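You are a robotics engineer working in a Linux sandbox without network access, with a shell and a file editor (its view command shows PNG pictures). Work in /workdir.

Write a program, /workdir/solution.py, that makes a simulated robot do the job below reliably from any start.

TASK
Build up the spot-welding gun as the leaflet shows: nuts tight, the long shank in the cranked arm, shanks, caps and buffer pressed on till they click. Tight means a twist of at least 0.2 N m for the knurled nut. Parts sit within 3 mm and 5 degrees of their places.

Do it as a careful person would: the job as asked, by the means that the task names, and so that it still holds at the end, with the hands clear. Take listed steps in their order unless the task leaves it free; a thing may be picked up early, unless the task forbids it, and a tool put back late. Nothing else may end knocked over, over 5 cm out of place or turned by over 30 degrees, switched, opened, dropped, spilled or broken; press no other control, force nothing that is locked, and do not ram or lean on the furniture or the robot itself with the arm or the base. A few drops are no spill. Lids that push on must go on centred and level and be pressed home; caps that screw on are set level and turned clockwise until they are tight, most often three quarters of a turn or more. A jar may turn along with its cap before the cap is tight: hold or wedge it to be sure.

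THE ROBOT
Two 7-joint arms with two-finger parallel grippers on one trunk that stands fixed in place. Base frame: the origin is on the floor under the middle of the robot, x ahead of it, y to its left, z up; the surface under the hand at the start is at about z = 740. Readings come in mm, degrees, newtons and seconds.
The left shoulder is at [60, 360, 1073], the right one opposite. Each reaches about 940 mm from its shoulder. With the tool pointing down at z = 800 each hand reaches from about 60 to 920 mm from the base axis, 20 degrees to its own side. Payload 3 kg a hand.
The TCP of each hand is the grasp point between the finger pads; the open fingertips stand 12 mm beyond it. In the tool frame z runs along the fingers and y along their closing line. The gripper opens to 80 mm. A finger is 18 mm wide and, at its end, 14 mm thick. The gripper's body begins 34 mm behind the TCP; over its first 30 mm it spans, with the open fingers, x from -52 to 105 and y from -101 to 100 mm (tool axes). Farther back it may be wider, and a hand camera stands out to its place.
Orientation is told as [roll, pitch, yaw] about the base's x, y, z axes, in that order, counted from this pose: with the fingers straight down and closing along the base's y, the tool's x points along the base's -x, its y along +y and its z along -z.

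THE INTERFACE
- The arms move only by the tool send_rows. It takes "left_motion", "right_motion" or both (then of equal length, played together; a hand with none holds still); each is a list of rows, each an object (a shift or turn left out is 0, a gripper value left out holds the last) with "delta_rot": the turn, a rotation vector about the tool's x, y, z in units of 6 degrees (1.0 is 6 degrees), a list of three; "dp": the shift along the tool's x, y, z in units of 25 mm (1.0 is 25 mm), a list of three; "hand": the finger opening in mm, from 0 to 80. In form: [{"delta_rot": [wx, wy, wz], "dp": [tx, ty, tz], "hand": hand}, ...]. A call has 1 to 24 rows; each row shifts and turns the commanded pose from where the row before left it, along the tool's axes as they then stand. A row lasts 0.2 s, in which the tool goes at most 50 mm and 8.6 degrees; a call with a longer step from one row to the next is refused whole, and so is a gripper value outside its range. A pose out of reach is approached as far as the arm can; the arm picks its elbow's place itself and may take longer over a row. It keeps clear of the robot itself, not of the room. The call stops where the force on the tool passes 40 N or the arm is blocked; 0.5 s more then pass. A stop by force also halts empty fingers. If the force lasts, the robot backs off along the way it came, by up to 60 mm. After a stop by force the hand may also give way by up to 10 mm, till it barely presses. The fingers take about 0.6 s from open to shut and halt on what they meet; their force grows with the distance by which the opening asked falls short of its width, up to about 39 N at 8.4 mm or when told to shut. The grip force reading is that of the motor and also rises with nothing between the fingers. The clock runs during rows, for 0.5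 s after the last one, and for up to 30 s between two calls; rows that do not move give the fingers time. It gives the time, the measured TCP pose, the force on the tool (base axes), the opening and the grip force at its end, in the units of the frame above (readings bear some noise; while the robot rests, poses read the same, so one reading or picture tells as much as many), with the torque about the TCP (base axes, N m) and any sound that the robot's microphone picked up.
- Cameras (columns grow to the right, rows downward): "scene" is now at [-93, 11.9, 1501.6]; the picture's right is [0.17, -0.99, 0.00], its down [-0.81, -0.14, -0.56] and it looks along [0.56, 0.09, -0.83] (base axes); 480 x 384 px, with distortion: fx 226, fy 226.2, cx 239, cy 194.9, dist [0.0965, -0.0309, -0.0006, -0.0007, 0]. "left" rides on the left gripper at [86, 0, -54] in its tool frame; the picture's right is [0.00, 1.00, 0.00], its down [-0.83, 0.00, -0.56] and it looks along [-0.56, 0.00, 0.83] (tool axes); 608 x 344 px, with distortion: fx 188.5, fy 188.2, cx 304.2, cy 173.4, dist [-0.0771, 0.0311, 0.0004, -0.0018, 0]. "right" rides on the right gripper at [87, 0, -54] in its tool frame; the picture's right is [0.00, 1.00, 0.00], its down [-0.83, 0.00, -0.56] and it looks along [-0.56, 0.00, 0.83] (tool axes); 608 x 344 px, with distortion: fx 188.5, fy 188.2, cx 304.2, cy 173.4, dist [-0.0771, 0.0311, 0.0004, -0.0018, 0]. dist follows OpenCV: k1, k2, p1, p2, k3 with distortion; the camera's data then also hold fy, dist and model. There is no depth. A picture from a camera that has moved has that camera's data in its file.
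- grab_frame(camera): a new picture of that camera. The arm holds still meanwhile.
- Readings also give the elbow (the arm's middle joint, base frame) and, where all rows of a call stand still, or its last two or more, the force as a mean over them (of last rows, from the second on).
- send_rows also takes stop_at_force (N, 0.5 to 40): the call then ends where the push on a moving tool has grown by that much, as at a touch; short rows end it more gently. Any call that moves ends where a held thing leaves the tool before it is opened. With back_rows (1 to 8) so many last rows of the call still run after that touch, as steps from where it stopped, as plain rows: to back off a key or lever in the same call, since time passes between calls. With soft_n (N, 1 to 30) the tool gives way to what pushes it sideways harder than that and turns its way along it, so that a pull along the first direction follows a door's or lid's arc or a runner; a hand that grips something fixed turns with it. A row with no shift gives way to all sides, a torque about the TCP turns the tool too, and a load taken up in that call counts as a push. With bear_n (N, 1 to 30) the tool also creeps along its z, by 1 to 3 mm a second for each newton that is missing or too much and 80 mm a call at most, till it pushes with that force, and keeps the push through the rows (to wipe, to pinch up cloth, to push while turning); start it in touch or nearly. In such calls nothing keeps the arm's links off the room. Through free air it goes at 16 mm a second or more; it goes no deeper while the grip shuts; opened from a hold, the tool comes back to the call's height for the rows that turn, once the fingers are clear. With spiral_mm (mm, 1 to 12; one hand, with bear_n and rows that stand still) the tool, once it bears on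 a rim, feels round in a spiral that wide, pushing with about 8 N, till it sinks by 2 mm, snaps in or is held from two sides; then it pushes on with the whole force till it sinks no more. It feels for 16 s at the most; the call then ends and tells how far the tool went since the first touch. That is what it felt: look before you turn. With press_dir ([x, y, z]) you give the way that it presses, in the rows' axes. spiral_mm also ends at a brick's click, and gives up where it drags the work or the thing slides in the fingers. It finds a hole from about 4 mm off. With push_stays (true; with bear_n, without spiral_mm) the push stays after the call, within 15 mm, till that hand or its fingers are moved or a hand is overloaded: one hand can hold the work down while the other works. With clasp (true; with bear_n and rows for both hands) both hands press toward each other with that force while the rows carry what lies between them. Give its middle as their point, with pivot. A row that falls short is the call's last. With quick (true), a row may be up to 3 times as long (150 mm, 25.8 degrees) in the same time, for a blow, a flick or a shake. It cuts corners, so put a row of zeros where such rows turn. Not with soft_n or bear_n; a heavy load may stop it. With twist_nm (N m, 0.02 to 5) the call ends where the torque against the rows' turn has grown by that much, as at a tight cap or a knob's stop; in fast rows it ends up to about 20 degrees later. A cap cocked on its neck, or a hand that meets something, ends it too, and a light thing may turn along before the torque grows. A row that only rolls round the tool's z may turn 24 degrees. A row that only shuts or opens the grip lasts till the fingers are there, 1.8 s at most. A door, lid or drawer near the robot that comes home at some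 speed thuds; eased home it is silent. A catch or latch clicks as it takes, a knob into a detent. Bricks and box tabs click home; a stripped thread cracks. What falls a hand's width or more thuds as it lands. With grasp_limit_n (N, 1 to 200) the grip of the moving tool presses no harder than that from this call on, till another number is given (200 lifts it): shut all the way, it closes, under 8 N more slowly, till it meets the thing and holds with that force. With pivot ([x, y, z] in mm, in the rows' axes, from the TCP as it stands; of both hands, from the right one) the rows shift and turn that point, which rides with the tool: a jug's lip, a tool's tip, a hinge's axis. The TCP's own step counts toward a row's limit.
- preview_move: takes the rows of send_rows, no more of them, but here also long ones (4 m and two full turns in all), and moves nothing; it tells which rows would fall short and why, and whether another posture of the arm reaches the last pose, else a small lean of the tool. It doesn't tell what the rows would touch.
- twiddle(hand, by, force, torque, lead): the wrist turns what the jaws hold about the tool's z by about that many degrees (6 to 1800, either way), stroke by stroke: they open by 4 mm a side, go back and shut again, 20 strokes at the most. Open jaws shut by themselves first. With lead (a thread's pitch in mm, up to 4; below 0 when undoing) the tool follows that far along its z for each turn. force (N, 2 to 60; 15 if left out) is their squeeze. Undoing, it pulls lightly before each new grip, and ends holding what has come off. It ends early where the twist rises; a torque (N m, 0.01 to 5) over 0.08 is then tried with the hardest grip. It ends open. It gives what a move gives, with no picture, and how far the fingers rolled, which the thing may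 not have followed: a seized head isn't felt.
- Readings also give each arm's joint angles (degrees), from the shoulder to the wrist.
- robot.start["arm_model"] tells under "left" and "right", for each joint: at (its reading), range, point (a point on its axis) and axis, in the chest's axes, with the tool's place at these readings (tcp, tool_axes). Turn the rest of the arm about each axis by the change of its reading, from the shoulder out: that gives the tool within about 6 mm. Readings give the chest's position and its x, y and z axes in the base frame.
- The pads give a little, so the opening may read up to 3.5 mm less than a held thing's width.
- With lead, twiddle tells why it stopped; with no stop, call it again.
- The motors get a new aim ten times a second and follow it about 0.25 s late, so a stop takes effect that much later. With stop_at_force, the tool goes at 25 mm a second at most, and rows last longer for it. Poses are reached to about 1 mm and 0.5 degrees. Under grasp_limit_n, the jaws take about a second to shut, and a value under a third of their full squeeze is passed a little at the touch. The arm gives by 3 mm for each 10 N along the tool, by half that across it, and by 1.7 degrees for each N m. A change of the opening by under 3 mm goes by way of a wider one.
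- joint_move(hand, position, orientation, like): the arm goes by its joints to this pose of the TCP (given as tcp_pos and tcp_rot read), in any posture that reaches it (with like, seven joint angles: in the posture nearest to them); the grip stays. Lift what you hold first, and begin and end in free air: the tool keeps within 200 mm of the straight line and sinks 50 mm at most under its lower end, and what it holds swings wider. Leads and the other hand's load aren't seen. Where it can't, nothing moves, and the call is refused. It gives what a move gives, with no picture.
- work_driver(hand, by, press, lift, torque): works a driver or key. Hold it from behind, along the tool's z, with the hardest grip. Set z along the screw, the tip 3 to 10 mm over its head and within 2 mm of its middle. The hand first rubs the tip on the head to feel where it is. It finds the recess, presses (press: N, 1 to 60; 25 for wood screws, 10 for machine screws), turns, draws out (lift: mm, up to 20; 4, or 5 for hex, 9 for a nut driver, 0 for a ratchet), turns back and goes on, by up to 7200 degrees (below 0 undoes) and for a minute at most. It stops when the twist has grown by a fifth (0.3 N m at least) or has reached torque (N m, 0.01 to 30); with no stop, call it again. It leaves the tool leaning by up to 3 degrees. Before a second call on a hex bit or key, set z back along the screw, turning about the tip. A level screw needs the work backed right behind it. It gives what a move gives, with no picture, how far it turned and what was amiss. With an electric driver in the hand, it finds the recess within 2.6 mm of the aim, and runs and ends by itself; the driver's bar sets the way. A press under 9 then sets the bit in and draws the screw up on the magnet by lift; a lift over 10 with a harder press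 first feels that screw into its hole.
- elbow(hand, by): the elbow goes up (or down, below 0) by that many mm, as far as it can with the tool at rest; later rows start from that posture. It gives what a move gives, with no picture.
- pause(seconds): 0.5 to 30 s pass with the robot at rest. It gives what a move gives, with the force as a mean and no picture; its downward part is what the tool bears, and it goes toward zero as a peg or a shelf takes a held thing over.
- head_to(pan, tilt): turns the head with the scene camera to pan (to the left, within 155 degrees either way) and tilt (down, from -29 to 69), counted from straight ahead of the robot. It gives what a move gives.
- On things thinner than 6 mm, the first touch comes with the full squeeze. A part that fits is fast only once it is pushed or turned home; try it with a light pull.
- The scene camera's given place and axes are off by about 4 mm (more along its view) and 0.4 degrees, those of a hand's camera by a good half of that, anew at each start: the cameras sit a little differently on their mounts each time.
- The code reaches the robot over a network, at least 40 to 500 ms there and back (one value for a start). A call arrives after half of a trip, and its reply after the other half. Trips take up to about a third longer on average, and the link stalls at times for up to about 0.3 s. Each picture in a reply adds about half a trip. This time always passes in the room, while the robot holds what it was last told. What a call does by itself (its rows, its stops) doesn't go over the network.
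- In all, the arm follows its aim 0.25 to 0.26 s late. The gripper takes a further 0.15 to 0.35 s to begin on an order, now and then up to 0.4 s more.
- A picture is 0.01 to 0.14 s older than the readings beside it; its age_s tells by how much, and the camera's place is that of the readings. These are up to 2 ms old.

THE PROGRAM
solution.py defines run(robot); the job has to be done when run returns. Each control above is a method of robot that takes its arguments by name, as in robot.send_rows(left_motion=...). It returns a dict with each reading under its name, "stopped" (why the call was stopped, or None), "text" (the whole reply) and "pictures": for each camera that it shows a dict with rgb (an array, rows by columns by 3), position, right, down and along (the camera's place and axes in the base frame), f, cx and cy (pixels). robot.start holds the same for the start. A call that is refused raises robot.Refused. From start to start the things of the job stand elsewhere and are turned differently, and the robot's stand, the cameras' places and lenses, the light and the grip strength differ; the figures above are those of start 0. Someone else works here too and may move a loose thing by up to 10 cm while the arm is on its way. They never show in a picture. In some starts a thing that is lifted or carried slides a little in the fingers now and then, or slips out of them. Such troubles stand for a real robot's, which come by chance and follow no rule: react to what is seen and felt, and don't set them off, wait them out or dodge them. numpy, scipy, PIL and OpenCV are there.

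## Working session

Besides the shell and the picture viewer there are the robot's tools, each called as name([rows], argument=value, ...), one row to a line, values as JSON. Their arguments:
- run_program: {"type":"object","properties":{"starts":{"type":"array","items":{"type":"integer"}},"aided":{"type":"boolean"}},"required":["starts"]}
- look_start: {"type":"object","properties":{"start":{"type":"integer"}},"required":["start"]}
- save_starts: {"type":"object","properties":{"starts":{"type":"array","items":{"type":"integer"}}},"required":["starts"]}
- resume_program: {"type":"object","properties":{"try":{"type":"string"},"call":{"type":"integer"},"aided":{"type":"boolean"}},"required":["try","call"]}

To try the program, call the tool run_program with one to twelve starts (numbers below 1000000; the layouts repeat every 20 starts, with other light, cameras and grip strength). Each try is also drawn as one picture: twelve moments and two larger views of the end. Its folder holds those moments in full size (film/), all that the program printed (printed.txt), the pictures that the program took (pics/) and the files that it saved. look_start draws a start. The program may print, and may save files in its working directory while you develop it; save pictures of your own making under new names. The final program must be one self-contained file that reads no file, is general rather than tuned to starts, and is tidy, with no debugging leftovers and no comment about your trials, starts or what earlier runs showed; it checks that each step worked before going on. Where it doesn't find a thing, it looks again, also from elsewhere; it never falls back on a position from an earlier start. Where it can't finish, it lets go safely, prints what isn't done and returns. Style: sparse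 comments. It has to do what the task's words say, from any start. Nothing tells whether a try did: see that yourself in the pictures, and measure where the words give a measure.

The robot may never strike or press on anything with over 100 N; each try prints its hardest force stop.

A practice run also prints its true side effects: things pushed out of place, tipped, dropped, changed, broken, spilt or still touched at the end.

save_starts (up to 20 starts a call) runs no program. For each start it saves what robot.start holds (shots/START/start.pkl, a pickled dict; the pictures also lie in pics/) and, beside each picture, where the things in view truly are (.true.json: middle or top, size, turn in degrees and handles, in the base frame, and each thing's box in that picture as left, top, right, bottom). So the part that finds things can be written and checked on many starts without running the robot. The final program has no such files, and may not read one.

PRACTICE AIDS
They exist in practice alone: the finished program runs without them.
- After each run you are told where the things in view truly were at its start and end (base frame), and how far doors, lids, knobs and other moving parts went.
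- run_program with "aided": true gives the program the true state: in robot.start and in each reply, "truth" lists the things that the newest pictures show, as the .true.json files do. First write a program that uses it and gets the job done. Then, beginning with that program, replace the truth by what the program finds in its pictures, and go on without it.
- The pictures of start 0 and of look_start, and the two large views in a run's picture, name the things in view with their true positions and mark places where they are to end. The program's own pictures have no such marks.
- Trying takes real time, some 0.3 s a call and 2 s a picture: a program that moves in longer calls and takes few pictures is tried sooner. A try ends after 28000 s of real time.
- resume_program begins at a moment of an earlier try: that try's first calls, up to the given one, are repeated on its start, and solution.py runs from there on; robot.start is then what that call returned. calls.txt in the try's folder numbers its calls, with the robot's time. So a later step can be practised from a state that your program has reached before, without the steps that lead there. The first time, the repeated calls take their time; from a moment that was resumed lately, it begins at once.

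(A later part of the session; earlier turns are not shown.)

```bash
cd /workdir && cat dev.py; cat sh2.py; cat src/c_view.py
```

```text
import glob as _g,pickle,json,sys,time
for _f in sorted(_g.glob('/workdir/src/[a-y]_*.py')): exec(compile(open(_f).read(),_f,'exec'))
from tl import load,save,sheet,zoom,gam,pk,grid
np.set_printoptions(precision=2,suppress=True,linewidth=170)
def overlay(view,items,s=4,box=None,others=(),g=0.7,pad=14):
    pts=[]
    for shape,T in items:
        idx=seen_edges(view,shape,T,others,5000); pts.append(view.project(apply(T,shape.P[idx])))
    allp=np.vstack(pts)
    if box is None:
        if not len(allp): return np.zeros((10,10,3),np.uint8)
        box=np.r_[np.maximum(allp.min(0)-pad,0),np.minimum(allp.max(0)+pad,view.size)].astype(int)
    im=gam(zoom(np.clip(view.img,0,255).astype(np.uint8),s,list(box)),g)
    for k,uv in enumerate(pts):
        for p in (uv-box[:2]+.5)*s-.5: cv2.circle(im,(int(p[0]*8),int(p[1]*8)),8,[(0,255,0),(0,255,255),(255,0,255),(255,255,0)][k%4],-1,cv2.LINE_AA,3)
    return im
def lastrun(): return sorted(_g.glob('/workdir/runs/0*'))[-1].split('/')[-1]
def kept(run,i):
    tag,d,gap,items=pk(run,i); v=View.__new__(View); v.__dict__.update(d); v.img=v.img.astype(np.float32)
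    v.masks=[(hand_shape(round(gap)+1),v.tool)]; return tag,v,items
def show(run,ids=None,cols=4,s=3,box=(224,130,384,290),name='v/a.png'):
    ids=ids or range(1,1+len(_g.glob(f'/workdir/runs/{run}/p[0-9]*.pkl'))); ims=[];lab=[]
    for i in ids:
        tag,v,items=kept(run,i); ims.append(overlay(v,[(SHAPES[n],T) for n,T in items],s,np.array(box))); lab.append(f'{i} {tag}')
    sheet(ims,cols,name,lab)
class FakeArm:
    def __init__(s,n): s.name=n; s.mount=np.eye(4); s.bias=np.zeros(3); s.balance=None
def rec(run,i,raw=False):
    d=pickle.load(open(f'/workdir/runs/{run}/p{i:03d}.pkl','rb')); pic=dict(d['pic']); pic['rgb']=cv2.imdecode(pic['rgb'],1)
    pic['position']=np.array(pic['position'])+d['bias']
    v=View(pic,d['mount']); v.tool=d['tool']; v.gap=d['gap']; v.masks=[(hand_shape(round(d['gap'])+1),v.tool)]; v.hand=d['arm']; v.balance=d['balance']; v.number=i
    return v
def npics(run): return len(_g.glob(f'/workdir/runs/{run}/p[0-9]*.pkl'))
def restore(run,i):
    "the bench as the program knew it at picture i (0: after the survey)"
    d=pickle.load(open(f'/workdir/runs/{run}/survey.pkl','rb')) if not i else pickle.load(open(f'/workdir/runs/{run}/p{i:03d}.pkl','rb'))['bench']
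    b=Bench(d['gun'],d['tray'],d['leaflet']); b.outline=Solid(d['outline'],edges=False); b.parts=[]; b.load=d.get('load')
    for n,T,_,f in d['parts']:
        p=Part(n,T); b.parts.append(p)
        if f: p.step=min((s for s in STEPS if s.name==n),key=lambda s:norm((b.gun@({'gun':np.eye(4),'straight arm':STEPS[0].seat,'cranked arm':STEPS[6].seat}[s.host])@s.seat-T)[:3,3]))
    return b
def shots(run,ids,s=3,cols=4,box=None,name='v/a.png',g=0.7,size=(160,140),plain=False):
    "crops with the poses that the program fitted"
    I=pickle.load(open(f'/workdir/runs/{run}/items.pkl','rb')); ims=[]
    for i in ids:
        v=rec(run,i); it=I.get(i,[])[-2:]
        if it: v.T=it[-1][2]
        c=v.project(apply(it[-1][1],SHAPES[it[-1][0]].centre)) if it else v.size/2
        lo=np.clip(c-np.array(size)/2,0,v.size-size).astype(int); bx=np.array(box) if box else np.r_[lo,lo+size]
        ims.append(overlay(v,[(SHAPES[n],T) for n,T,_ in it],s,bx,g=g) if it and not plain else gam(zoom(np.clip(v.img,0,255).astype(np.uint8),s,list(bx)),g))
    sheet(ims,cols,name,[str(i) for i in ids])
"python sh2.py RUN 'start:pic start:pic ...' [scale cols w h plain]"
from dev import *
a=sys.argv; s,cols,w,h=(int(x) for x in (a[3:7] or (2,3,240,200))); ims=[]
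for it_ in a[2].split():
    st,i=it_.split(':'); i=int(i); run=f'{a[1]}_start{st}'; I=pickle.load(open(f'runs/{run}/items.pkl','rb')); v=rec(run,i); it=I.get(i,[])[-1:]
    c=v.project(apply(it[-1][1],SHAPES[it[-1][0]].centre)) if it else v.size/2
    lo=np.clip(c-np.array((w,h))/2,0,v.size-(w,h)).astype(int); bx=np.r_[lo,lo+(w,h)]
    if it and not a[7:]:
        im=gam(zoom(np.clip(v.img,0,255).astype(np.uint8),s,list(bx)),.7); n,T,_=it[0]
        for p in (v.project(apply(T,SHAPES[n].P[seen_edges(v,SHAPES[n],T,(),500)]))-lo+.5)*s-.5: cv2.circle(im,(int(p[0]*8),int(p[1]*8)),6,(0,255,0),-1,cv2.LINE_AA,3)
    else: im=gam(zoom(np.clip(v.img,0,255).astype(np.uint8),s,list(bx)),.7)
    ims.append(im)
sheet(ims,cols,'v/a.png',a[2].split())


# ---------------------------------------------------------------- pictures and model fitting

PAINTS = [None, 'bench', 'steel', 'white', 'silver', 'grey', 'black', 'copper', 'brass', 'red', 'green']


@functools.cache
def lens_rays(size, f, c, dist):
    """The direction of every second pixel, in the camera's frame."""
    uv = np.stack(np.meshgrid(np.arange(0.5, size[0], 2), np.arange(0.5, size[1], 2)), -1).reshape(-1, 1, 2)
    K = np.array([[f[0], 0, c[0]], [0, f[1], c[1]], [0, 0, 1]])
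    xy = cv2.undistortPointsIter(uv, K, np.array(dist), None, None, (3, 30, 1e-6))[:, 0]
    return unit(np.c_[xy, np.ones(len(xy))])


class View:
    """A picture with its camera. `mount` corrects the camera's given pose."""

    def __init__(self, pic, mount=None, masks=()):
        self.img = cv2.GaussianBlur(np.asarray(pic['rgb'], np.float32), (0, 0), 0.6)
        self.size = np.array(self.img.shape[1::-1])
        self.f = np.array([pic['f'], pic.get('fy', pic['f'])], float)
        self.c = np.array([pic['cx'], pic['cy']], float)
        self.dist = np.array(pic.get('dist', np.zeros(5)), float)
        u, _, v = np.linalg.svd(np.array([pic['right'], pic['down'], pic['along']], float).T)
        self.given = shift(pic['position'])
        self.given[:3, :3] = u @ v
        self.T = self.given if mount is None else self.given @ mount
        self.masks = list(masks)
        self.balance = self.depth = self.expected = None

    @property
    def eye(self):
        return self.T[:3, 3]

    def pixels(self, C):
        """Pixels of points given in the camera's frame."""
        depth = np.maximum(C[..., 2], 0.2 * norm(C))
        k1, k2, p1, p2, k3 = self.dist.tolist()
        x, y = C[..., 0] / depth, C[..., 1] / depth
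        r2 = np.minimum(x * x + y * y, 4.5)
        g = 1 + r2 * (k1 + r2 * (k2 + r2 * k3)) + 2 * (p1 * y + p2 * x)
        return np.stack([(x * g + p2 * r2) * self.f[0] + self.c[0], (y * g + p1 * r2) * self.f[1] + self.c[1]], -1)

    def project(self, P):
        return self.pixels(apply(inv(self.T), P))

    def expect(self, things):
        """Draws the known things, to tell for each pixel how far off they are and of what paint."""
        rays = lens_rays(*map(tuple, (self.size, self.f, self.c, self.dist)))
        depth = (BENCH_LEVEL - self.eye[2]) / np.minimum(rays @ self.T[2, :3], -0.01)
        paint = np.full(len(rays), PAINTS.index('bench'), np.uint8)
        for shape, T in self.masks + list(things):
            seat = inv(T) @ self.T
            to_centre = apply(inv(seat), shape.centre)
            near = np.flatnonzero(rays @ to_centre > np.sqrt(max(to_centre @ to_centre - shape.radius ** 2, 0))
                                  - 1e3 * (norm(to_centre) < shape.radius))
            turned = rays[near] @ seat[:3, :3].T
            for solid in shape.solids:
                entry = solid.entry(seat[:3, 3], turned)
                paint[near[entry < depth[near]]] = PAINTS.index(solid.paint)
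                depth[near] = np.minimum(depth[near], entry)
        self.depth, self.expected = (cv2.resize(a.reshape(self.size[1] // 2, -1), self.size, interpolation=cv2.INTER_NEAREST)
                                     for a in (depth.astype(np.float32), paint))
        return self

    def window(self, low, high):
        cut = np.s_[low[1]:high[1], low[0]:high[0]]
        return SimpleNamespace(img=self.img[cut], depth=self.depth[cut], expected=self.expected[cut], balance=self.balance)

    def sample(self, uv, img=None):
        uv = np.asarray(uv, np.float32)
        img = self.img if img is None else img
        count = uv.size // 2
        flat = np.resize(uv, (count // 1024 + 1, min(count + 1, 1024), 2))
        out = cv2.remap(img, flat, None, cv2.INTER_LINEAR, borderMode=cv2.BORDER_REPLICATE)
        return out.reshape((-1,) + img.shape[2:])[:count].reshape(uv.shape[:-1] + img.shape[2:])

    def holds(self, uv, border=3):
        inside = (uv > border) & (uv < self.size - 1 - border)
        return inside[..., 0] & inside[..., 1]

    def sees(self, P, others=(), border=3):
        """Which points lie in the picture with none of the (shape, pose) pairs in front of them."""
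        uv = self.project(P)
        ok = self.holds(uv, border) & ((P - self.eye) @ self.T[:3, 2] > 10)
        if self.depth is not None:
            ok &= norm(P - self.eye) < self.sample(uv, self.depth) + 4
        for shape, T in list(others) + (self.masks if self.depth is None else []):
            if ok.any():
                back = inv(T)
                ok[ok] = ~shape.blocks(apply(back, self.eye), apply(back, P[ok]))
        return ok

    def edge_profiles(self, P, T, reach):
        """Colour contrast across the model's edges, at half-pixel steps out to +-reach."""
        uv = self.project(P)
        along = unit(self.project(P + 0.2 * T) - uv)
        across = along[:, ::-1] * (1, -1)
        steps = np.arange(-2 * reach - 2, 2 * reach + 3) / 2
        line = uv[:, None] + steps[:, None] * across[:, None]
        colour = np.mean([self.sample(line + k * along[:, None]) for k in (-1, 0, 1)], 0)
        slope = norm(colour[:, 2:] - colour[:, :-2])
        return uv, across, steps[1:-1], slope, slope / (norm(colour.mean(1))[:, None] + 40)

    def find_edges(self, P, T, reach):
        """For each model edge point: the pixel of the likeliest picture edge, its normal and a weight."""
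        uv, across, steps, slope, contrast = self.edge_profiles(P, T, reach)
        peak = (slope[:, 1:-1] >= slope[:, :-2]) & (slope[:, 1:-1] > slope[:, 2:])
        strength = contrast[:, 1:-1] / (contrast[:, 1:-1] + 0.12) * peak
        k = (strength * np.exp(-0.5 * (steps[1:-1] / reach) ** 2)).argmax(1)
        i = np.arange(len(P))
        a, b, c = slope[i, k], slope[i, k + 1], slope[i, k + 2]
        offset = steps[k + 1] + 0.25 * np.clip((a - c) / np.minimum(a - 2 * b + c, -1e-6), -1, 1)
        return uv + offset[:, None] * across, across, np.maximum(strength[i, k] - 0.1, 0)


def seen_edges(view, shape, T, others=(), most=350):
    index = shape.visible_edges(apply(inv(T), view.eye))
    index = index[view.sees(apply(T, shape.P[index]), others)]
    return index[np.linspace(0, len(index) - 1, min(most, len(index))).astype(int)]


def align(scene, spread, reaches, others=()):
    """Fits parameters so that model edges fall on picture edges.

    scene(x) lists (view, camera pose, shape, pose); spread is the prior's width for each parameter.
    """
    x = np.zeros(len(spread))
    prior = np.diag(1 / np.asarray(spread, float) ** 2)
    for reach in reaches:
        found = []
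        for view, camera, shape, T in scene(x):
            view.T = camera
            index = seen_edges(view, shape, T, others)
            edges = len(index) and view.find_edges(apply(T, shape.P[index]), shape.T[index] @ T[:3, :3].T, reach)
            found.append((index, edges))
        if sum(len(index) for index, _ in found) < 10:
            break

        def misfit(x):
            return np.concatenate([((view.pixels(apply(inv(camera) @ T, shape.P[index])) - e[0]) * e[1]).sum(1)
                                   for (view, camera, shape, T), (index, e) in zip(scene(x), found) if e])

        weight = np.concatenate([e[2] for _, e in found if e])
        r = misfit(x)
        J = np.transpose([(misfit(x + 0.01 * d) - r) / 0.01 for d in np.eye(len(x))])
        step = np.zeros(len(x))
        for _ in range(6):
            w = weight / (1 + ((r + J @ step) / (0.3 * reach)) ** 2)
            step = -np.linalg.solve(J.T @ (J * w[:, None]) + prior, J.T @ (w * r) + prior @ x)
        x = x + step
    return x


def fit(views, shape, T, spread, reaches=(4, 3, 2, 1.5, 1.5), others=(), about=None):
    """Refines a pose. spread: the doubt in x, y, z and in the turns about them; 0 keeps one fixed."""
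    spread = np.asarray(spread, float)
    free = np.flatnonzero(spread)
    frame = shift(apply(T, shape.centre)) if about is None else about
    local = inv(frame) @ T

    def posed(x):
        v = np.zeros(6)
        v[free] = x
        return frame @ twist(v) @ local

    return posed(align(lambda x: [(v, v.T, shape, posed(x)) for v in views], spread[free], reaches, others))


def edge_score(views, shape, T, others=()):
    """The share of the model's edges that the pictures confirm, and how many were in sight."""
    hits = []
    for view in views:
        index = seen_edges(view, shape, T, others)
        if len(index):
            P = apply(T, shape.P[index])
            uv, across, weight = view.find_edges(P, shape.T[index] @ T[:3, :3].T, 2)
            hits.append(np.minimum(weight / 0.25, 1) * np.exp(-(norm(uv - view.project(P)) / 0.9) ** 2))
    return (np.concatenate(hits).mean(), sum(map(len, hits))) if hits else (0.0, 0)
```

```bash
cd /workdir && python lg.py 017_start42 | tail -32 | cut -c1-200; python lg.py 017_start43 | tail -22 | cut -c1-200; python lg.py 017_start45 | tail -16 | cut -c1-200;  python lg.py 017_start49 | tail -50 | cut -c1-200
```

```text
 !review 3 last p116 forgot [] found [] missing ['nut']
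 !review 8 last p121 forgot [] found [] missing ['nut']
 !review 26 last p139 forgot [] found [] missing ['nut']
 !review 44 last p157 forgot [] found [] missing ['nut']
 !bring failed gap 24.2
 !set_down
 !search nut [350.7 -0.5 744.4]
 !review 3 last p163 forgot [] found ['nut [347.9 -3.4 752.5] t89 <T[-0.9 0.4 -0.5] t90>'] missing ['nut']
 !travel failed right [500.9 -13.2 854.4] [501.7 -15.1 859.7] stopped in row 1 (right hand): the force on the tool passed its limit at 42 N (the readings are from after the stop); the commanded pose i
 !bring failed gap 24.1
 !set_down
 !search nut [398.9 300.8 747.6]
 !review 3 last p168 forgot [] found ['nut [401.6 293.1 750.9] t52 <T[-1.6 0.9 -0.9] t49>'] missing ['nut']
 !bring failed gap 24.3
 !set_down
 !search nut [350.4 -201.3 748.0]
 !review 3 last p174 forgot [] found ['nut [364.8 -209.0 747.3] t0 <T[-0.8 1.0 -0.3] t0>'] missing ['nut']
 !hold p177 True [-0.1 0.5 -1.5] [0.0 -0.6 -0.0]  <T[-0.8 -0.4 1.7] t43>
 !bring failed gap 24.4
 !set_down
 !travel failed left [350.0 0.1 778.4] [491.9 18.0 843.2] stopped in row 3 (left hand): the force on the tool passed its limit at 46 N (the readings are from after the stop); the commanded pose is now
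 !search nut [492.2 17.1 775.0]
 !review 3 last p180 forgot [] found ['nut [518.0 23.7 767.4] t0 <T[-2.0 -0.7 -0.4] t180>'] missing ['nut']
 choose inf None None 16s
 !search nut [518.0 23.7 767.4]
 !review 3 last p183 forgot [] found [] missing ['nut', 'nut']
 !review 6 last p186 forgot [] found ['nut [516.9 22.3 767.3] t180 <T[-0.9 0.7 -0.3] t180>'] missing ['nut']
 choose inf None None 8s
 !search nut [516.9 22.3 767.3]
 !review 3 last p189 forgot [] found ['nut [516.4 24.5 767.4] t0 <T[-0.4 -1.5 -0.4] t180>'] missing ['nut']
 choose inf None None 15s
END calls 1384 pics 189 sim 2536.5 real 3862 cpu 349 MB 322
== 017_start43
SURVEY gun [545.9 140.1 739.5] missing [] cpu 52
STEP 7 large bush t634.5 pic49
 choose 35.7 relay R-36/0 y89 large bush [645.6 -195.4 752.2] t180 <T[0.4 -0.6 -0.2] t180> 13s
 !set_down
 !unwind right [92.9 28.4 -22.0 111.1 -42.2 63.0 -50.4]
 !search large bush [348.5 151.4 754.7]
 !review 3 last p54 forgot [] found [] missing ['large bush']
 !review 8 last p59 forgot [] found [] missing ['large bush']
 !review 26 last p77 forgot [] found [] missing ['large bush']
 !review 44 last p95 forgot [] found [] missing ['large bush']
 !search large bush [510.7 -176.4 739.5]
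 !review 3 last p98 forgot [] found [] missing ['large bush']
 !review 8 last p103 forgot [] found [] missing ['large bush']
 !review 26 last p121 forgot [] found [] missing ['large bush']
 !review 44 last p139 forgot [] found [] missing ['large bush']
END calls 616 pics 139 sim 1112.0 real 1902 cpu 181 MB 320
 !bring failed gap 0.1
 !search sleeve [545.6 124.7 775.0]
 !review 3 last p64 forgot [] found ['sleeve [502.1 214.5 791.9] t89 <T[30.9 -150.5 -22.9] t90>'] missing []
 choose 26.4 relay L17/0 y88 sleeve [502.1 214.5 791.9] t89 <T[30.9 -150.5 -22.9] t90> 19s
 !search sleeve [502.6 214.6 775.0]
 !review 3 last p68 forgot [] found [] missing ['sleeve']
 !review 8 last p73 forgot [] found [] missing ['sleeve']
 !review 26 last p91 forgot [] found [] missing ['sleeve']
 !review 44 last p109 forgot [] found [] missing ['sleeve']
 !take failed
 !search sleeve [521.6 -154.2 740.0]
 !review 3 last p112 forgot [] found [] missing ['sleeve']
 !review 8 last p117 forgot [] found [] missing ['sleeve']
 !review 26 last p135 forgot [] found [] missing ['sleeve']
 !review 44 last p153 forgot [] found [] missing ['sleeve']
END calls 597 pics 153 sim 1141.0 real 1958 cpu 252 MB 326
 !review 3 last p117 forgot [] found ['nut [356.0 86.4 747.1] t180 <T[0.0 0.6 -0.1] t180>'] missing []
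 choose 34.6 relay R-18/0 y14 nut [356.0 86.4 747.1] t180 <T[0.0 0.6 -0.1] t180> 12s
 !set_down
 !search nut [349.8 99.9 754.4]
 !review 3 last p122 forgot [] found ['nut [355.1 88.1 747.0] t180 <T[-0.1 0.9 -0.0] t180>'] missing []
 choose 34.6 relay R-18/0 y14 nut [355.1 88.1 747.0] t180 <T[-0.1 0.9 -0.0] t180> 12s
 !set_down
 !search nut [350.1 100.7 754.4]
 !review 3 last p127 forgot [] found ['nut [355.8 89.3 747.2] t180 <T[0.2 0.7 -0.2] t180>'] missing []
 choose 34.6 relay R-18/0 y14 nut [355.8 89.3 747.2] t180 <T[0.2 0.7 -0.2] t180> 12s
 !set_down
 !search nut [349.8 100.5 754.8]
 !review 3 last p132 forgot [] found ['nut [356.0 86.0 747.1] t180 <T[0.0 1.0 -0.1] t180>'] missing []
 choose 34.6 relay R-18/0 y14 nut [356.0 86.0 747.1] t180 <T[0.0 1.0 -0.1] t180> 12s
 !set_down
 !search nut [349.3 100.4 754.6]
 !review 3 last p137 forgot [] found ['nut [355.5 84.1 747.0] t180 <T[0.5 0.9 0.0] t180>'] missing []
 choose 34.6 relay R-18/0 y14 nut [355.5 84.1 747.0] t180 <T[0.5 0.9 0.0] t180> 12s
 !set_down
 !search nut [349.6 100.6 754.7]
 !review 3 last p142 forgot [] found ['nut [357.8 86.3 747.0] t180 <T[0.2 0.7 -0.0] t180>'] missing []
 choose 34.6 relay R-18/0 y14 nut [357.8 86.3 747.0] t180 <T[0.2 0.7 -0.0] t180> 12s
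 !set_down
 !search nut [349.4 100.7 754.4]
 !review 3 last p147 forgot [] found ['nut [359.8 86.0 747.1] t180 <T[0.2 1.0 -0.1] t180>'] missing []
 choose 34.6 relay R-18/0 y14 nut [359.8 86.0 747.1] t180 <T[0.2 1.0 -0.1] t180> 12s
 !set_down
 !search nut [349.6 100.5 754.2]
 !review 3 last p152 forgot [] found ['nut [356.5 87.8 746.9] t180 <T[-0.5 1.2 0.1] t180>'] missing []
 choose 34.6 relay R-18/0 y14 nut [356.5 87.8 746.9] t180 <T[-0.5 1.2 0.1] t180> 12s
 !set_down
 !search nut [349.8 101.0 754.2]
 !review 3 last p157 forgot [] found ['nut [357.5 88.5 747.2] t180 <T[-0.5 0.5 -0.2] t180>'] missing []
 choose 34.6 relay R-18/0 y14 nut [357.5 88.5 747.2] t180 <T[-0.5 0.5 -0.2] t180> 12s
 !set_down
 !search nut [349.3 100.6 755.5]
 !review 3 last p162 forgot [] found ['nut [360.7 85.5 747.3] t180 <T[0.3 1.5 -0.3] t180>'] missing []
 choose 34.6 relay R-18/0 y14 nut [360.7 85.5 747.3] t180 <T[0.3 1.5 -0.3] t180> 12s
 !set_down
 !search nut [349.3 100.6 754.4]
 !review 3 last p167 forgot [] found ['nut [355.8 87.9 746.8] t180 <T[0.2 1.1 0.2] t180>'] missing []
 choose 34.6 relay R-18/0 y14 nut [355.8 87.9 746.8] t180 <T[0.2 1.1 0.2] t180> 13s
 !set_down
 !search nut [350.2 100.1 753.8]
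 !review 3 last p172 forgot [] found ['nut [356.5 87.3 747.0] t180 <T[0.5 0.7 -0.0] t180>'] missing []
 choose 34.6 relay R-18/0 y14 nut [356.5 87.3 747.0] t180 <T[0.5 0.7 -0.0] t180> 12s
 !set_down
 !search nut [349.6 100.5 754.5]
 !review 3 last p177 forgot [] found ['nut [357.3 87.1 747.0] t180 <T[-0.3 0.9 -0.0] t180>'] missing []
END calls 1147 pics 177 sim 2168.7 real 3312 cpu 450 MB 266
```

```bash
cd /workdir && head -c 2500 mc.py; echo; ls -la --time-style=full-iso *.py | sort -k6,7 | tail -22 | awk '{print $7,$9,$5}'
```

```text
"parts fallen on the gun, offline: python mc.py SEED COUNT [see]"
from fake import *
import fake
def settle(b,p,T,rng):
    sol=[(s,S) for sh,S in b.things(p) for s in sh.solids if norm(apply(S,s.centre)-T[:3,3])<s.radius+p.shape.radius+170]
    own=np.vstack([p.shape.points,p.shape.P[::2]]); oth=np.vstack([apply(S,np.vstack([s.points,Solid(s.points,spacing=3).edges[:,:3]])) for s,S in sol])
    faces=[s.planes@inv(S) for s,S in sol]; cs=np.array([apply(S,s.centre) for s,S in sol]); rs=np.array([s.radius for s,S in sol])
    def free(T):
        P=apply(T,own); c=apply(T,p.shape.centre)
        if P[:,2].min()<740: return False
        for k in np.flatnonzero(norm(cs-c)<rs+p.shape.radius):
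            if (faces[k][:,:3]@P.T+faces[k][:,3:]).max(0).min()<-0.1: return False
        Q=oth[norm(oth-c)<p.shape.radius]
        return not len(Q) or p.shape.distance(apply(inv(T),Q)).min()>-0.1
    for st in (4,1,0.25):
        while free(shift(0,0,-st)@T): T=shift(0,0,-st)@T
    for i in range(2500):
        a=10**rng.uniform(-1,0.3); d=rng.normal(size=3)*a; d[2]=-abs(d[2])*0.5-0.25*norm(d[:2])
        U=shift(d)@turned_about(T,apply(T,p.shape.centre),rng.normal(size=3)*(1,1,.4),a*70/p.shape.radius)
        if free(U): T=U
    return T
def case(seed):
    rng=np.random.default_rng(seed); s=int(rng.integers(20)); k=int(rng.integers(20)); r=Fake(s,{}); b=r.b; arms=fake_arms(s)
    for st in STEPS[:k]:
        p=b.loose(st.name)[0]; p.pose=b.seat(st); p.step=st
    st=STEPS[k]; p=b.loose(st.name)[0]; target=b.seat(st); c=apply(target,p.shape.centre); way=unit((p.centre-c)*(1,1,0))
    c=c+way*rng.uniform(0,150)+rng.normal(size=3)*(15,15,0); c[2]=880
    R=turn(rng.normal(size=3),90 if rng.random()<.5 else 6) if p.name in ROUND else turn(rng.normal(size=3),6)
    T=shift(c)@R@turn(Z,rng.normal()*20)@shift(-target[:3,3])@target@shift(-p.shape.centre); p.pose=settle(b,p,T,rng); b.step=st
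    return r,b,arms,k,p,target
if __name__=='__main__':
    for seed in range(int(sys.argv[1]),int(sys.argv[1])+int(sys.argv[2])):
        r,b,arms,k,p,target=case(seed); t=time.time(); o=[]; head='%d %d %s g%s t%d'%(seed,k,p.name,apply(inv(b.gun),p.centre).round().astype(int).tolist(),angle_between(p.pose[:3,2],Z))
        if 'see' in sys.argv:
            st=Station(r); st.bench=Bench(b.gun,b.tray,b.leaflet); st.bench.outline=b.outline; st.bench.step=b.step
            for q in b.parts:
                if q is not p: x=Part(q.name,q.pose); x.step=q.step; st.bench.parts.append(x)
      
01:26:08.276046816 sv.py 1708
01:39:36.597444775 mc.py 3458
01:39:36.653794620 fake.py 9890
04:21:28.401837087 t.py 428
04:22:54.573840568 s1.py 621
04:23:33.009842121 s2.py 866
04:23:57.477843109 s3.py 1259
04:27:46.333852354 s4.py 1298
04:29:17.397856032 s5.py 695
04:29:36.441856802 s6.py 1478
04:31:01.949860256 e1.py 15393
04:32:06.265862854 e2.py 4656
04:32:06.333862857 x10.py 1270
05:29:34.106002131 s7.py 1054
05:31:43.730007367 s8.py 889
05:32:48.122009968 sh2.py 910
05:33:39.318135489 g6.py 1471
05:33:55.382012685 g7.py 623
05:35:02.234015385 tp.py 707
05:36:22.478018627 s9.py 973
05:39:10.879388433 hook.py 9478
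05:39:24.570025983 solution.py 131769
```

```bash
cd /workdir && for f in e_plan h_parts m_job n_hands k_steps; do diff bak/src017/$f.py src/$f.py | cut -c1-190; done; cat mc0.txt mc1.txt | cut -c1-150 | head -70; tail -c 1000 mc.py
```

```text
28,29c28,29
<     'shunt': [((-87, 10.3, 7), across(46), 14, 5.5, 0), ((-76, 3.7, 7), across(70), 14, 5.5, 0.5),
<               ((-94, 20.7, 7), across(22), 14, 5.5, 0.5)],
---
>     'shunt': [((-87, 10.3, 7), across(44), 16, 5.5, 0), ((-76, 3.7, 7), across(69), 14, 5.5, 0.7),
>               ((-94, 20.7, 7), across(25.5), 15, 5.5, 1.5)],
114,116c114,119
<         """The level that the fingers have to stay above; the tray's pegs leave room under a part."""
<         on_tray = TRAY.solids[0].distance(apply(inv(self.tray), (*part.centre[:2], BENCH_LEVEL + 4)))[0] < 0
<         return min(part.floor, BENCH_LEVEL + 8) if on_tray else part.floor
---
>         """The level that the fingers have to stay above: the tray's pegs leave room under a part, its cradles take some."""
>         point = apply(inv(self.tray), (*part.centre[:2], BENCH_LEVEL + 4))
>         if TRAY.solids[0].distance(point)[0] > 0:
>             return part.floor
>         in_cradle = part.lying and abs(point[1] + 60) < 32 and min(abs(point[0] - x) for x in CRADLES) < 4
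>         return BENCH_LEVEL + 11 if in_cradle else min(part.floor, BENCH_LEVEL + 8)
140c143,144
<         return sunk < 4.5 and air < 3.5 and part.floor > BENCH_LEVEL - 2.5
---
>         inside = any(other.shape.distance(apply(inv(other.pose), part.centre))[0] < 0 for other in self.parts if other.step)
>         return sunk < 4.5 and air < 3.5 and part.floor > BENCH_LEVEL - 2.5 and not inside
186c190,191
<         if abs(aside) < 5 and (2 if part.lying else -1) < 12 - ahead < past + 0.01 and lowest > ground + 0.69 and abs(roll) < 35:
---
>         least_past = 2 - 5 * abs(tool[2, 0]) if part.lying else -1
>         if abs(aside) < 5 and least_past < 12 - ahead < past + 0.01 and lowest > ground + 0.69 and abs(roll) < 35:
247c252
< def room_cost(around, floor, tool, width, slack):
---
> def room_cost(around, floor, tool, width, slack, give=0):
252c257
<             cost = crowding(hand_room(around, tool, width + extra)) + (slack[0] - extra) / 6
---
>             cost = crowding(hand_room(around, tool, width + extra, 1 - give) + give) + (slack[0] - extra) / 6
268c273
<     return cost
---
>     return cost if cost < np.inf and around.clearance(hand_bulk(round(grip.width)), grip.tool) > 0 else np.inf
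299c304
< def best_way_in(grip, held, target, around):
---
> def best_way_in(grip, target, around, give=0):
301c306
<     name, options, best = grip.part.name, [], (np.inf, None, 0)
---
>     name, held, options, best = grip.part.name, grip.held, [], (np.inf, None, 0)
309c314
<             cost += drop / 8 + room_cost(around, BENCH_LEVEL, shift(0, 0, drop + 2) @ tool, grip.width, (7,))[0] / 2
---
>             cost += drop / 8 + room_cost(around, BENCH_LEVEL, shift(0, 0, drop + 2) @ tool, grip.width, (7,), give)[0] / 2
323c328
<             ways[grip.key] = best_way_in(grip, grip.held, target, there)[0]
---
>             ways[grip.key] = best_way_in(grip, target, there)[0]
27c27
<         self.bench = None
---
>         self.bench = self.lifts = None
136a137,139
>         for host in self.bench.parts:
>             if host.step and host.name == 'cranked arm' and norm(host.centre - point) < 200:
>                 self.register(views, host.name)
155,156c158,159
<     def register(self, view, name, end_on=False):
<         """Measures how the fitted arm of that name lies now. Seen along its socket, only a shift across it can be told."""
---
>     def register(self, views, name):
>         """Measures how the fitted arm of that name lies now."""
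159,162c162,168
<             view.expect(self.bench.things(host))
<             spread, swings = ((0.5, 0, 0, 0, 0, 0), (0,)) if end_on else ((0.5, 0.5, 0, 0, 0, 2), (0, -2.5, 2.5))
<             poses = [fit([view], host.shape, host.pose @ turn(Z, a), spread, (7, 5, 3, 2, 1.5), about=host.pose) for a in swings]
<             self.bench.move_host(host, max(poses, key=lambda T: edge_score([view], host.shape, T)[0]))
---
>             for view in views:
>                 view.expect(self.bench.things(host))
>             poses = [fit(views, host.shape, host.pose @ turn(Z, a), (0.5, 0.3, 0, 0, 0, 1.7), (7, 5, 3, 2, 1.5), about=host.pose)
>                      for a in (0, -1.7, 1.7, -3.4, 3.4)]
>             pose = max(poses, key=lambda T: match(views, host.shape, T))
>             if edge_score(views, host.shape, pose)[1] > 100:
>                 self.bench.move_host(host, pose)
37a38,45
> def weighs_too_much(arm):
>     """Whether something else has come up with a small part."""
>     if arm.load.part.name not in ROUND or arm.force[2] > -1.8:
>         return False
>     arm.inch()
>     return arm.force[2] < -2.2
> 
> 
54c62
<             if arm.feel(10 * Z, 16, 5) < 3:
---
>             if arm.feel(10 * Z, 16, 5) < 3 and not weighs_too_much(arm):
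55a64
>             arm.feel(tool[:3, 3] - arm.pose[:3, 3], 5)
83c92
<     """Measures how the part sits in the fingers now, and tells whether that is sure."""
---
>     """Measures how the part sits in the fingers now. Gives the quality of that, as a share of the best so far."""
88c97
<     roll, tip, swivel = (0, 2, 0) if small else WOBBLES.get(part.name, (1.5, 4, 1.5))
---
>     roll, tip, swivel = (0, 2 * (part.name not in ELECTRODE), 0) if small else WOBBLES.get(part.name, (1.5, 4, 1.5))
95c104
<         pose = fit([view], part.shape, tried(slide, angle), (0.5, 0.5, 2.5, roll, tip, swivel), (5, 3, 2, 1.5), about=pinch)
---
>         pose = fit([view], part.shape, tried(slide, angle), (0.5, 0.5, 2.5, roll, tip, swivel), (5, 3, 2, 1.5, 1.5), about=pinch)
100c109
<     quality, pose = fitted(0, 0)
---
>     quality, pose = max((fitted(0, angle) for angle in ((0, 2, -2, 4, -4, 6, -6) if swivel > tip else (0,))), key=lambda o: o[0])
102c111
<         guesses = itertools.product((0, 3, 6, 10), range(-24, 25, 8) if small else range(-56, 57, 4))
---
>         guesses = itertools.product((0, 3, 6, 10), (0,) if not tip else range(-24, 25, 8) if small else range(-56, 57, 4))
106,110c115,118
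<     if quality < 0.45 * grip.quality:
<         return small
<     if not small or gone_by(part, pose) > 1.5:
<         part.pose, grip.held = pose, inv(view.tool) @ pose
<     return True
---
>     share = quality / max(grip.quality, 0.01)
>     if share > 0.45 and (not small or gone_by(part, pose) > 1.5):
>         part.pose, grip.held, grip.quality = pose, inv(view.tool) @ pose, max(quality, grip.quality)
>     return share
124c132,133
<         let_go(arm, 12)
---
>         girth = 2 * norm(part.shape.points[:, :2]).max() if part.name in ROUND else 0
>         let_go(arm, 12 + max(girth - grip.width, 0))
8c8
< SOCKETS = {'straight arm': shift(-168.2, -3.3, 10) @ turn(X, -90), 'cranked arm': shift(-174.2, 39.3, 10) @ turn(X, 90)}
---
> SOCKETS = {'straight arm': shift(-168.2, -3.3, 10) @ turn(X, -90), 'cranked arm': shift(*CRANK_END, 10.3) @ turn(X, 90)}
19c19
<     Step('pin', 'cranked arm', at(*LINK, -4), (28, 13.3)),
---
>     Step('pin', 'cranked arm', at(*LINK, -2.2), (26.2, 11.5)),
0 12 nut g[102, 2, 28] t0 fit 5.0 L2/0 12s
1 10 side plate g[22, -144, 5] t0 drag 8.6 90 True | fit 0.2 R0/0 8s
2 5 sleeve g[134, 23, 30] t89 drag 32.9 60 True | relay 14.1 R-24/0 22s
3 1 clamp plate g[-19, -71, 26] t0 drag 18.2 180 True | fit 5.2 L17/0 10s
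4 18 cap g[-108, -43, 17] t90 relay 10.5 EL3/0 11s
5 16 short shank g[-61, -78, 28] t87 drag 45.9 30 True | drag 41.4 30 True | fit 7.6 L-4/-2 19s
6 10 side plate g[38, -83, 62] t34 fit 6.2 L9/-13 3s
7 12 nut g[92, -143, 7] t0 fit 8.7 R18/0 9s
8 6 cranked arm g[-208, -65, 29] t4 fit 2.0 L0/-4 0s
9 17 long shank g[-155, -28, 8] t89 drag 23.1 63 False | fit 0.0 L0/0 8s
10 19 cap g[-154, -29, 11] t0 drag 19.8 60 True | relay 10.5 L-30/0 60s
11 2 nut g[53, -136, 7] t0 fit 1.9 L-6/0 10s
12 5 sleeve g[134, -106, 87] t0 fit 0.5 L0/0 1s
13 17 long shank g[-50, -10, 28] t89 **FAIL** 1s
14 16 short shank g[-74, -137, 8] t89 drag 21.6 120 True | fit 1.9 L9/0 9s
15 13 shunt g[-119, -19, 42] t21 fit 4.1 L-17/11 0s
16 11 nut g[26, -27, 28] t0 fit 4.9 L1/0 7s
17 16 short shank g[-116, -71, 17] t89 drag 36.8 30 True | fit 9.2 L8/1 17s
18 7 large bush g[110, -43, 84] t72 relay 7.4 R-17/0 9s
19 8 small bush g[157, 60, 68] t179 relay 37.4 R0/0 12s
20 5 sleeve g[110, -17, 30] t90 drag 28.8 45 True | relay 14.4 R-17/-5 23s
21 15 nut g[-40, -73, 28] t0 fit 7.8 L6/0 9s
22 7 large bush g[38, -16, 32] t72 **FAIL** 7s
23 13 shunt g[-75, -8, 41] t28 fit 6.2 R9/26 3s
24 6 cranked arm g[-135, -9, 38] t12 fit 2.4 L9/-8 0s
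25 3 buffer g[-11, 56, 30] t179 relay 35.7 L44/0 11s
26 9 pin g[20, 79, 28] t79 drag 37.0 18 False | **FAIL** 10s
27 13 shunt g[-43, 12, 47] t17 fit 4.7 L17/-3 0s
28 17 long shank g[-31, -16, 60] t90 **FAIL** 3s
29 1 clamp plate g[-73, -73, 23] t15 drag 27.4 15 True | drag 9.9 45 True | fit 1.3 L0/0 18s
30 4 washer g[71, -25, 28] t19 **FAIL** 11s
31 18 cap g[-158, -53, 8] t90 drag 31.4 120 True | fit 1.0 L0/0 8s
32 3 buffer g[31, 46, 30] t0 **FAIL** 14s
33 8 small bush g[40, -10, 27] t179 relay 44.8 L-10/0 12s
34 0 straight arm g[-87, -191, 10] t0 fit 0.4 L0/0 0s
35 6 cranked arm g[-140, -3, 33] t7 fit 3.1 L0/-7 0s
36 3 buffer g[5, 27, 30] t0 fit 3.9 L9/0 2s
37 14 nut g[128, -132, 12] t90 drag 20.9 15 True | relay 21.3 L11/0 36s
38 9 pin g[-5, 36, 62] t79 relay 21.1 L0/-13 7s
39 10 side plate g[18, -72, 64] t21 **FAIL** 5s
40 14 nut g[111, -136, 8] t0 fit 2.3 R11/0 7s
41 19 cap g[-75, -39, 17] t90 drag 37.0 30 True | relay 11.5 EL9/0 16s
42 15 nut g[-18, 46, 28] t0 **FAIL** 13s
43 13 shunt g[-7, -17, 62] t1 fit 1.5 L0/1 0s
44 2 nut g[12, -111, 72] t0 fit 0.5 R0/0 1s
100 16 short shank g[-111, -73, 17] t89 drag 25.7 32 False | **FAIL** 12s
101 18 cap g[-131, -56, 22] t90 fit 6.2 L2/-3 4s
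102 3 buffer g[55, 113, 10] t0 fit 1.5 L9/0 1s
103 6 cranked arm g[-97, 17, 54] t21 fit 2.9 L-17/3 0s
104 16 short shank g[-70, -97, 61] t102 fit 5.4 L12/-2 3s
105 12 nut g[148, -94, 79] t0 fit 0.3 L0/0 1s
106 19 cap g[-160, -13, 8] t90 drag 42.7 18 False | **FAIL** 12s
107 12 nut g[53, -79, 37] t0 **FAIL** 14s
108 17 long shank g[-63, 39, 82] t97 fit 2.7 L0/5 1s
109 10 side plate g[92, -144, 5] t0 drag 8.5 90 True | fit 0.1 R0/0 7s
110 18 cap g[-100, -52, 17] t91 fit 5.5 R2/0 3s
111 3 buffer g[-13, 60, 30] t179 relay 30.3 L44/0 14s
112 2 nut g[45, -219, 7] t179 relay 34.5 R-17/0 12s
113 1 clamp plate g[27, -79, 52] t49 drag 15.9 120 True | fit 5.4 R9/0 12s
114 14 nut g[46, -79, 37] t0 **FAIL** 14s
115 14 nut g[101, -114, 84] t84 fit 6.1 R44/0 5s
116 3 buffer g[131, 144, 9] t89 drag 25.8 60 True | fit 7.3 R-30/0 12s
117 17 long shank g[-178, -12, 8] t89 fit 4.7 L0/-11 1s
118 18 cap g[3, -68, 32] t0 **FAIL** 6s
119 19 cap g[-80, -41, 17] t90 drag 33.1 45 True | fit 6.5 L-1/0 11s
120 17 long shank g[-157, -2, 11] t98 fit 6.0 L-6/-10 3s
121 12 nut g[115, -20, 28] t0 fit 5.6 R0/0 12s
122 16 short shank g[-181, -76, 8] t90 drag 20.6 15 True | fit 1.7 L0/0 7s
123 13 shunt g[-24, 12, 62] t0 fit 1.2 R0/0 0s
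124 15 nut g[85, -21, 28] t179 **FAIL** 8s
ep=q.step; st.bench.parts.append(x)
            for a in st.arms: a.balance=np.array(COL['bench'],float)
            old=list(st.bench.parts); pt=np.r_[p.centre[:2]+(20,-15),775]; st.review(st.look_round(pt,170,(0,75,-75)),pt,130,0.5); f=[q for q in st.bench.parts if q not in old]
            print(head,'NOT SEEN' if not f else 'off %.1f %.0f'%(norm(f[0].centre-p.centre),angle_between(f[0].pose[:3,2],p.pose[:3,2])),'%.0fs'%(time.time()-t),flush=True); continue
        for tries in range(4):
            c,a=choose(b,arms,[p],target)
            if c==np.inf: o.append('**FAIL**'); break
            if a[0]=='fit': o.append(f'fit {c:.1f} {desc(a[1])}'); break
            if a[0]=='relay': o.append(f'relay {c:.1f} {desc(a[1])}'); break
            p.pose=settle(b,p,shift(a[4]-2.5*(not a[5])*unit(a[4])+Z)@p.pose,np.random.default_rng(0)); o.append(f'drag {c:.1f} {norm(a[4]):.0f} {a[5]}')
        else: o.append('**LOOP**')
        print(head,' | '.join(o),'%.0fs'%(time.time()-t),flush=True)
```

```bash
cd /workdir && export OMP_NUM_THREADS=1 PYTHONPATH=.:$PYTHONPATH && sed -n 1,60p fake.py | cut -c1-220 | grep -n "def fake_arms\|def desc" -A6; grep -n "def fake_arms" -A8 *.py | head -20; awk '/STEP 14/{p=1} p' runs/017_start49/log.txt | grep -n "choose 34.6 relay R-18/0 y14 nut \[356.0 86.4" -A26 | sed -E 's/ q\[[^]]*\]//; s/ M\[[^]]*\]//' | cut -c1-170; grep -h "relay.*t1[78][0-9]\|relay.* t[89][0-9]" runs/01[5-8]*/log.txt | grep -v "short shank" | cut -c1-100 | sort -k5,6 | awk '{print $4,$6,$7,$8,$9,$10,$11}' | head -50
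```

```text
lay.py:3:def fake_arms(s):
lay.py-4-    class Fake: start=pickle.load(open(f'shots/{s%20}/start.pkl','rb')); Refused=Exception
lay.py-5-    return Arm(Fake,'left',[]),Arm(Fake,'right',[])
lay.py-6-def layout(s):
lay.py-7-    L,R=fake_arms(s); g,tr,lf=FIX[s]
lay.py-8-    G=at(496+50*round((g[0,3]-496)/50),90+50*round((g[1,3]-93)/50),740,-90); d=shift(G[:3,3]-g[:3,3])
lay.py-9-    b=Bench(G,d@tr,d@lf); b.parts=[Part(n,T) for n,T in truth(s)]
lay.py-10-    for p in b.parts:
lay.py-11-        if abs(p.pose[2,2])<0.99: p.pose=shift(0,0,740-p.floor)@p.pose
111: choose 34.6 relay R-18/0 y14 nut [356.0 86.4 747.1] t180 <T[0.0 0.6 -0.1] t180> 12s
112-    [890] r 7  t1495.0 [352.6 85.8 800.5] r[-0.3 -17.9 15.2] F[0.1 0.2 0.2] gap 39.9 gf 0.1 
113-    [891] pic 118 right
114-  approach p118 q0.76 off [1.2 0.4 -0.0] 0.0  <T[-1.2 0.1 -0.0] t180>
115-    [892] r 7 {'stop_at_force': 6} t1497.3 [353.4 85.9 772.6] r[-0.3 -17.9 15.1] F[0.2 -1.0 0.4] gap 39.9 gf 0.0 
116-    [893] r 7 {'stop_at_force': 5} t1499.3 [353.0 86.4 754.7] r[-0.3 -17.9 15.1] F[0.6 -0.5 -0.5] gap 39.9 gf 0.1 
117-    [894] r 2  t1500.7 [353.0 86.4 754.6] r[-0.3 -17.9 15.1] F[-0.2 0.8 0.5] gap 25.1 gf 30.6 
118-    [895] pic 119 right
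119-    [896] r 4 {'stop_at_force': 16} t1502.4 [352.9 86.2 764.3] r[-0.3 -17.8 15.1] F[-1.2 -1.3 -0.3] gap 25.1 gf 31.0 
120-  take gap 25.1/25.2 q0.62  <T[-0.4 0.6 1.3] t180>
121- !set_down
122-    [897] r 4  t1511.6 [352.8 85.4 840.4] r[-0.2 -18.0 15.1] F[0.1 0.3 -0.5] gap 25.1 gf 30.4 
123-    [898] r 20  t1516.2 [345.9 105.6 780.7] r[-0.4 49.9 119.5] F[0.3 -0.8 -0.2] gap 25.1 gf 31.0 
124-    [899] r 14 {'stop_at_force': 3} t1519.6 [346.1 105.3 759.6] r[-0.3 49.9 120.0] F[-0.4 0.0 0.3] gap 25.1 gf 30.7 {'stopped': "stopped in row 14 (right hand): the f
125-    [900] r 3 {'stop_at_force': 3} t1520.8 [346.0 105.3 759.6] r[-0.3 49.9 120.0] F[0.4 -0.3 1.2] gap 25.1 gf 31.1 {'stopped': "stopped in row 3 (right hand): the for
126-    [901] r 2  t1522.2 [346.1 105.3 759.6] r[-0.3 50.0 119.5] F[-0.3 -0.2 0.2] gap 36.7 gf 0.0 
127-    [902] r 3  t1523.4 [345.6 105.2 794.6] r[-0.4 49.9 119.5] F[-0.8 0.1 -0.7] gap 36.7 gf 0.0 
128- !search nut [349.8 99.9 754.4]
129-    [903] r 1  t1524.4 [345.8 105.7 810.2] r[-0.3 49.9 119.6] F[0.7 0.5 0.4] gap 36.7 gf 0.2 
130-    [904] r 9  t1526.8 [350.6 123.7 857.9] r[-0.1 0.0 87.8] F[0.1 0.7 0.7] gap 79.9 gf 0.0 
131-    [905] pic 120 right
132-    [906] r 11  t1529.9 [327.6 106.3 858.6] r[0.1 0.0 163.1] F[0.6 0.7 -0.5] gap 79.9 gf 0.1 
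133-    [907] pic 121 right
134-  elbow sag 81
135-    [908] r elbow {'by': 200} t1531.2 [327.5 107.2 858.8] r[0.1 -0.1 162.8] F[0.2 0.8 0.2] gap 79.9 gf 0.0 
136-    [909] r 20  t1535.8 [372.1 104.6 859.0] r[0.0 -0.1 12.5] F[-0.2 0.3 -0.3] gap 79.9 gf 0.1 
137-    [910] pic 122 right
L-31/0 buffer [397.3 -117.5 749.7] t180 <T[-0.3
L-18/0 nut [349.8 -57.0 747.1] t180 <T[-0.8
L0/0 small bush [548.5 150.3 747.0] t180
L0/0 small bush [548.6 149.0 746.9] t180
L0/0 small bush [549.8 149.4 747.0] t180
L0/0 small bush [550.9 149.9 747.0] t180
L0/0 small bush [551.1 149.5 746.9] t180
L0/0 small bush [551.3 149.4 746.9] t180
L0/0 small bush [551.3 151.1 746.9] t180
L0/0 small bush [551.4 149.3 746.9] t180
L0/0 small bush [552.8 150.0 747.0] t180
L11/0 cap [595.8 263.1 791.9] t89 8s
R-31/0 buffer [668.7 -200.5 749.1] t89 <T[0.3
R51/0 large bush [350.8 -99.9 752.0] t180
R51/0 large bush [351.4 -100.0 752.3] t180
R19/0 buffer [382.0 52.4 749.1] t89 <T[-0.0
L0/0 cap [467.8 313.1 751.2] t180 9s
L-3/0 large bush [685.4 145.3 752.9] t180
L-3/0 large bush [685.9 144.8 752.5] t180
R-10/0 cap [472.3 265.8 751.2] t180 10s
R-18/0 nut [355.1 88.1 747.0] t180 <T[-0.1
R-18/0 nut [355.5 84.1 747.0] t180 <T[0.5
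R-18/0 nut [355.8 87.9 746.8] t180 <T[0.2
R-18/0 nut [355.8 89.3 747.2] t180 <T[0.2
R-18/0 nut [356.0 86.0 747.1] t180 <T[0.0
R-18/0 nut [356.0 86.4 747.1] t180 <T[0.0
R-18/0 nut [356.5 87.3 747.0] t180 <T[0.5
R-18/0 nut [356.5 87.8 746.9] t180 <T[-0.5
R-18/0 nut [357.5 88.5 747.2] t180 <T[-0.5
R-18/0 nut [357.8 86.3 747.0] t180 <T[0.2
R-18/0 nut [359.2 83.7 747.1] t180 <T[-0.2
R-18/0 nut [359.8 86.0 747.1] t180 <T[0.2
R-18/0 nut [360.7 85.5 747.3] t180 <T[0.3
R-18/0 nut [364.0 61.9 747.0] t180 <T[-0.0
L38/0 cap [596.5 261.9 788.2] t89 9s
R0/0 buffer [400.0 0.2 749.1] t89 <T[-1.0
R-36/0 large bush [726.1 -235.4 751.7] t180
L-11/-6 sleeve [862.0 146.6 749.7] t89 <T[-0.0
L9/0 sleeve [556.7 196.4 789.7] t89 <T[-188.7
L-9/-9 sleeve [861.3 146.5 749.6] t89 <T[0.7
L-11/-6 sleeve [862.5 147.6 749.3] t89 <T[-0.5
R-13/0 small bush [752.8 42.4 746.9] t180
L17/0 sleeve [502.1 214.5 791.9] t89 <T[30.9
R-36/0 large bush [645.4 -196.2 752.2] t180
R-36/0 large bush [645.6 -195.4 752.2] t180
R-36/0 large bush [645.4 -196.2 752.2] t180
R-36/0 large bush [646.8 -196.1 752.4] t180
L-9/-9 sleeve [861.1 146.8 749.6] t89 <T[0.9
```

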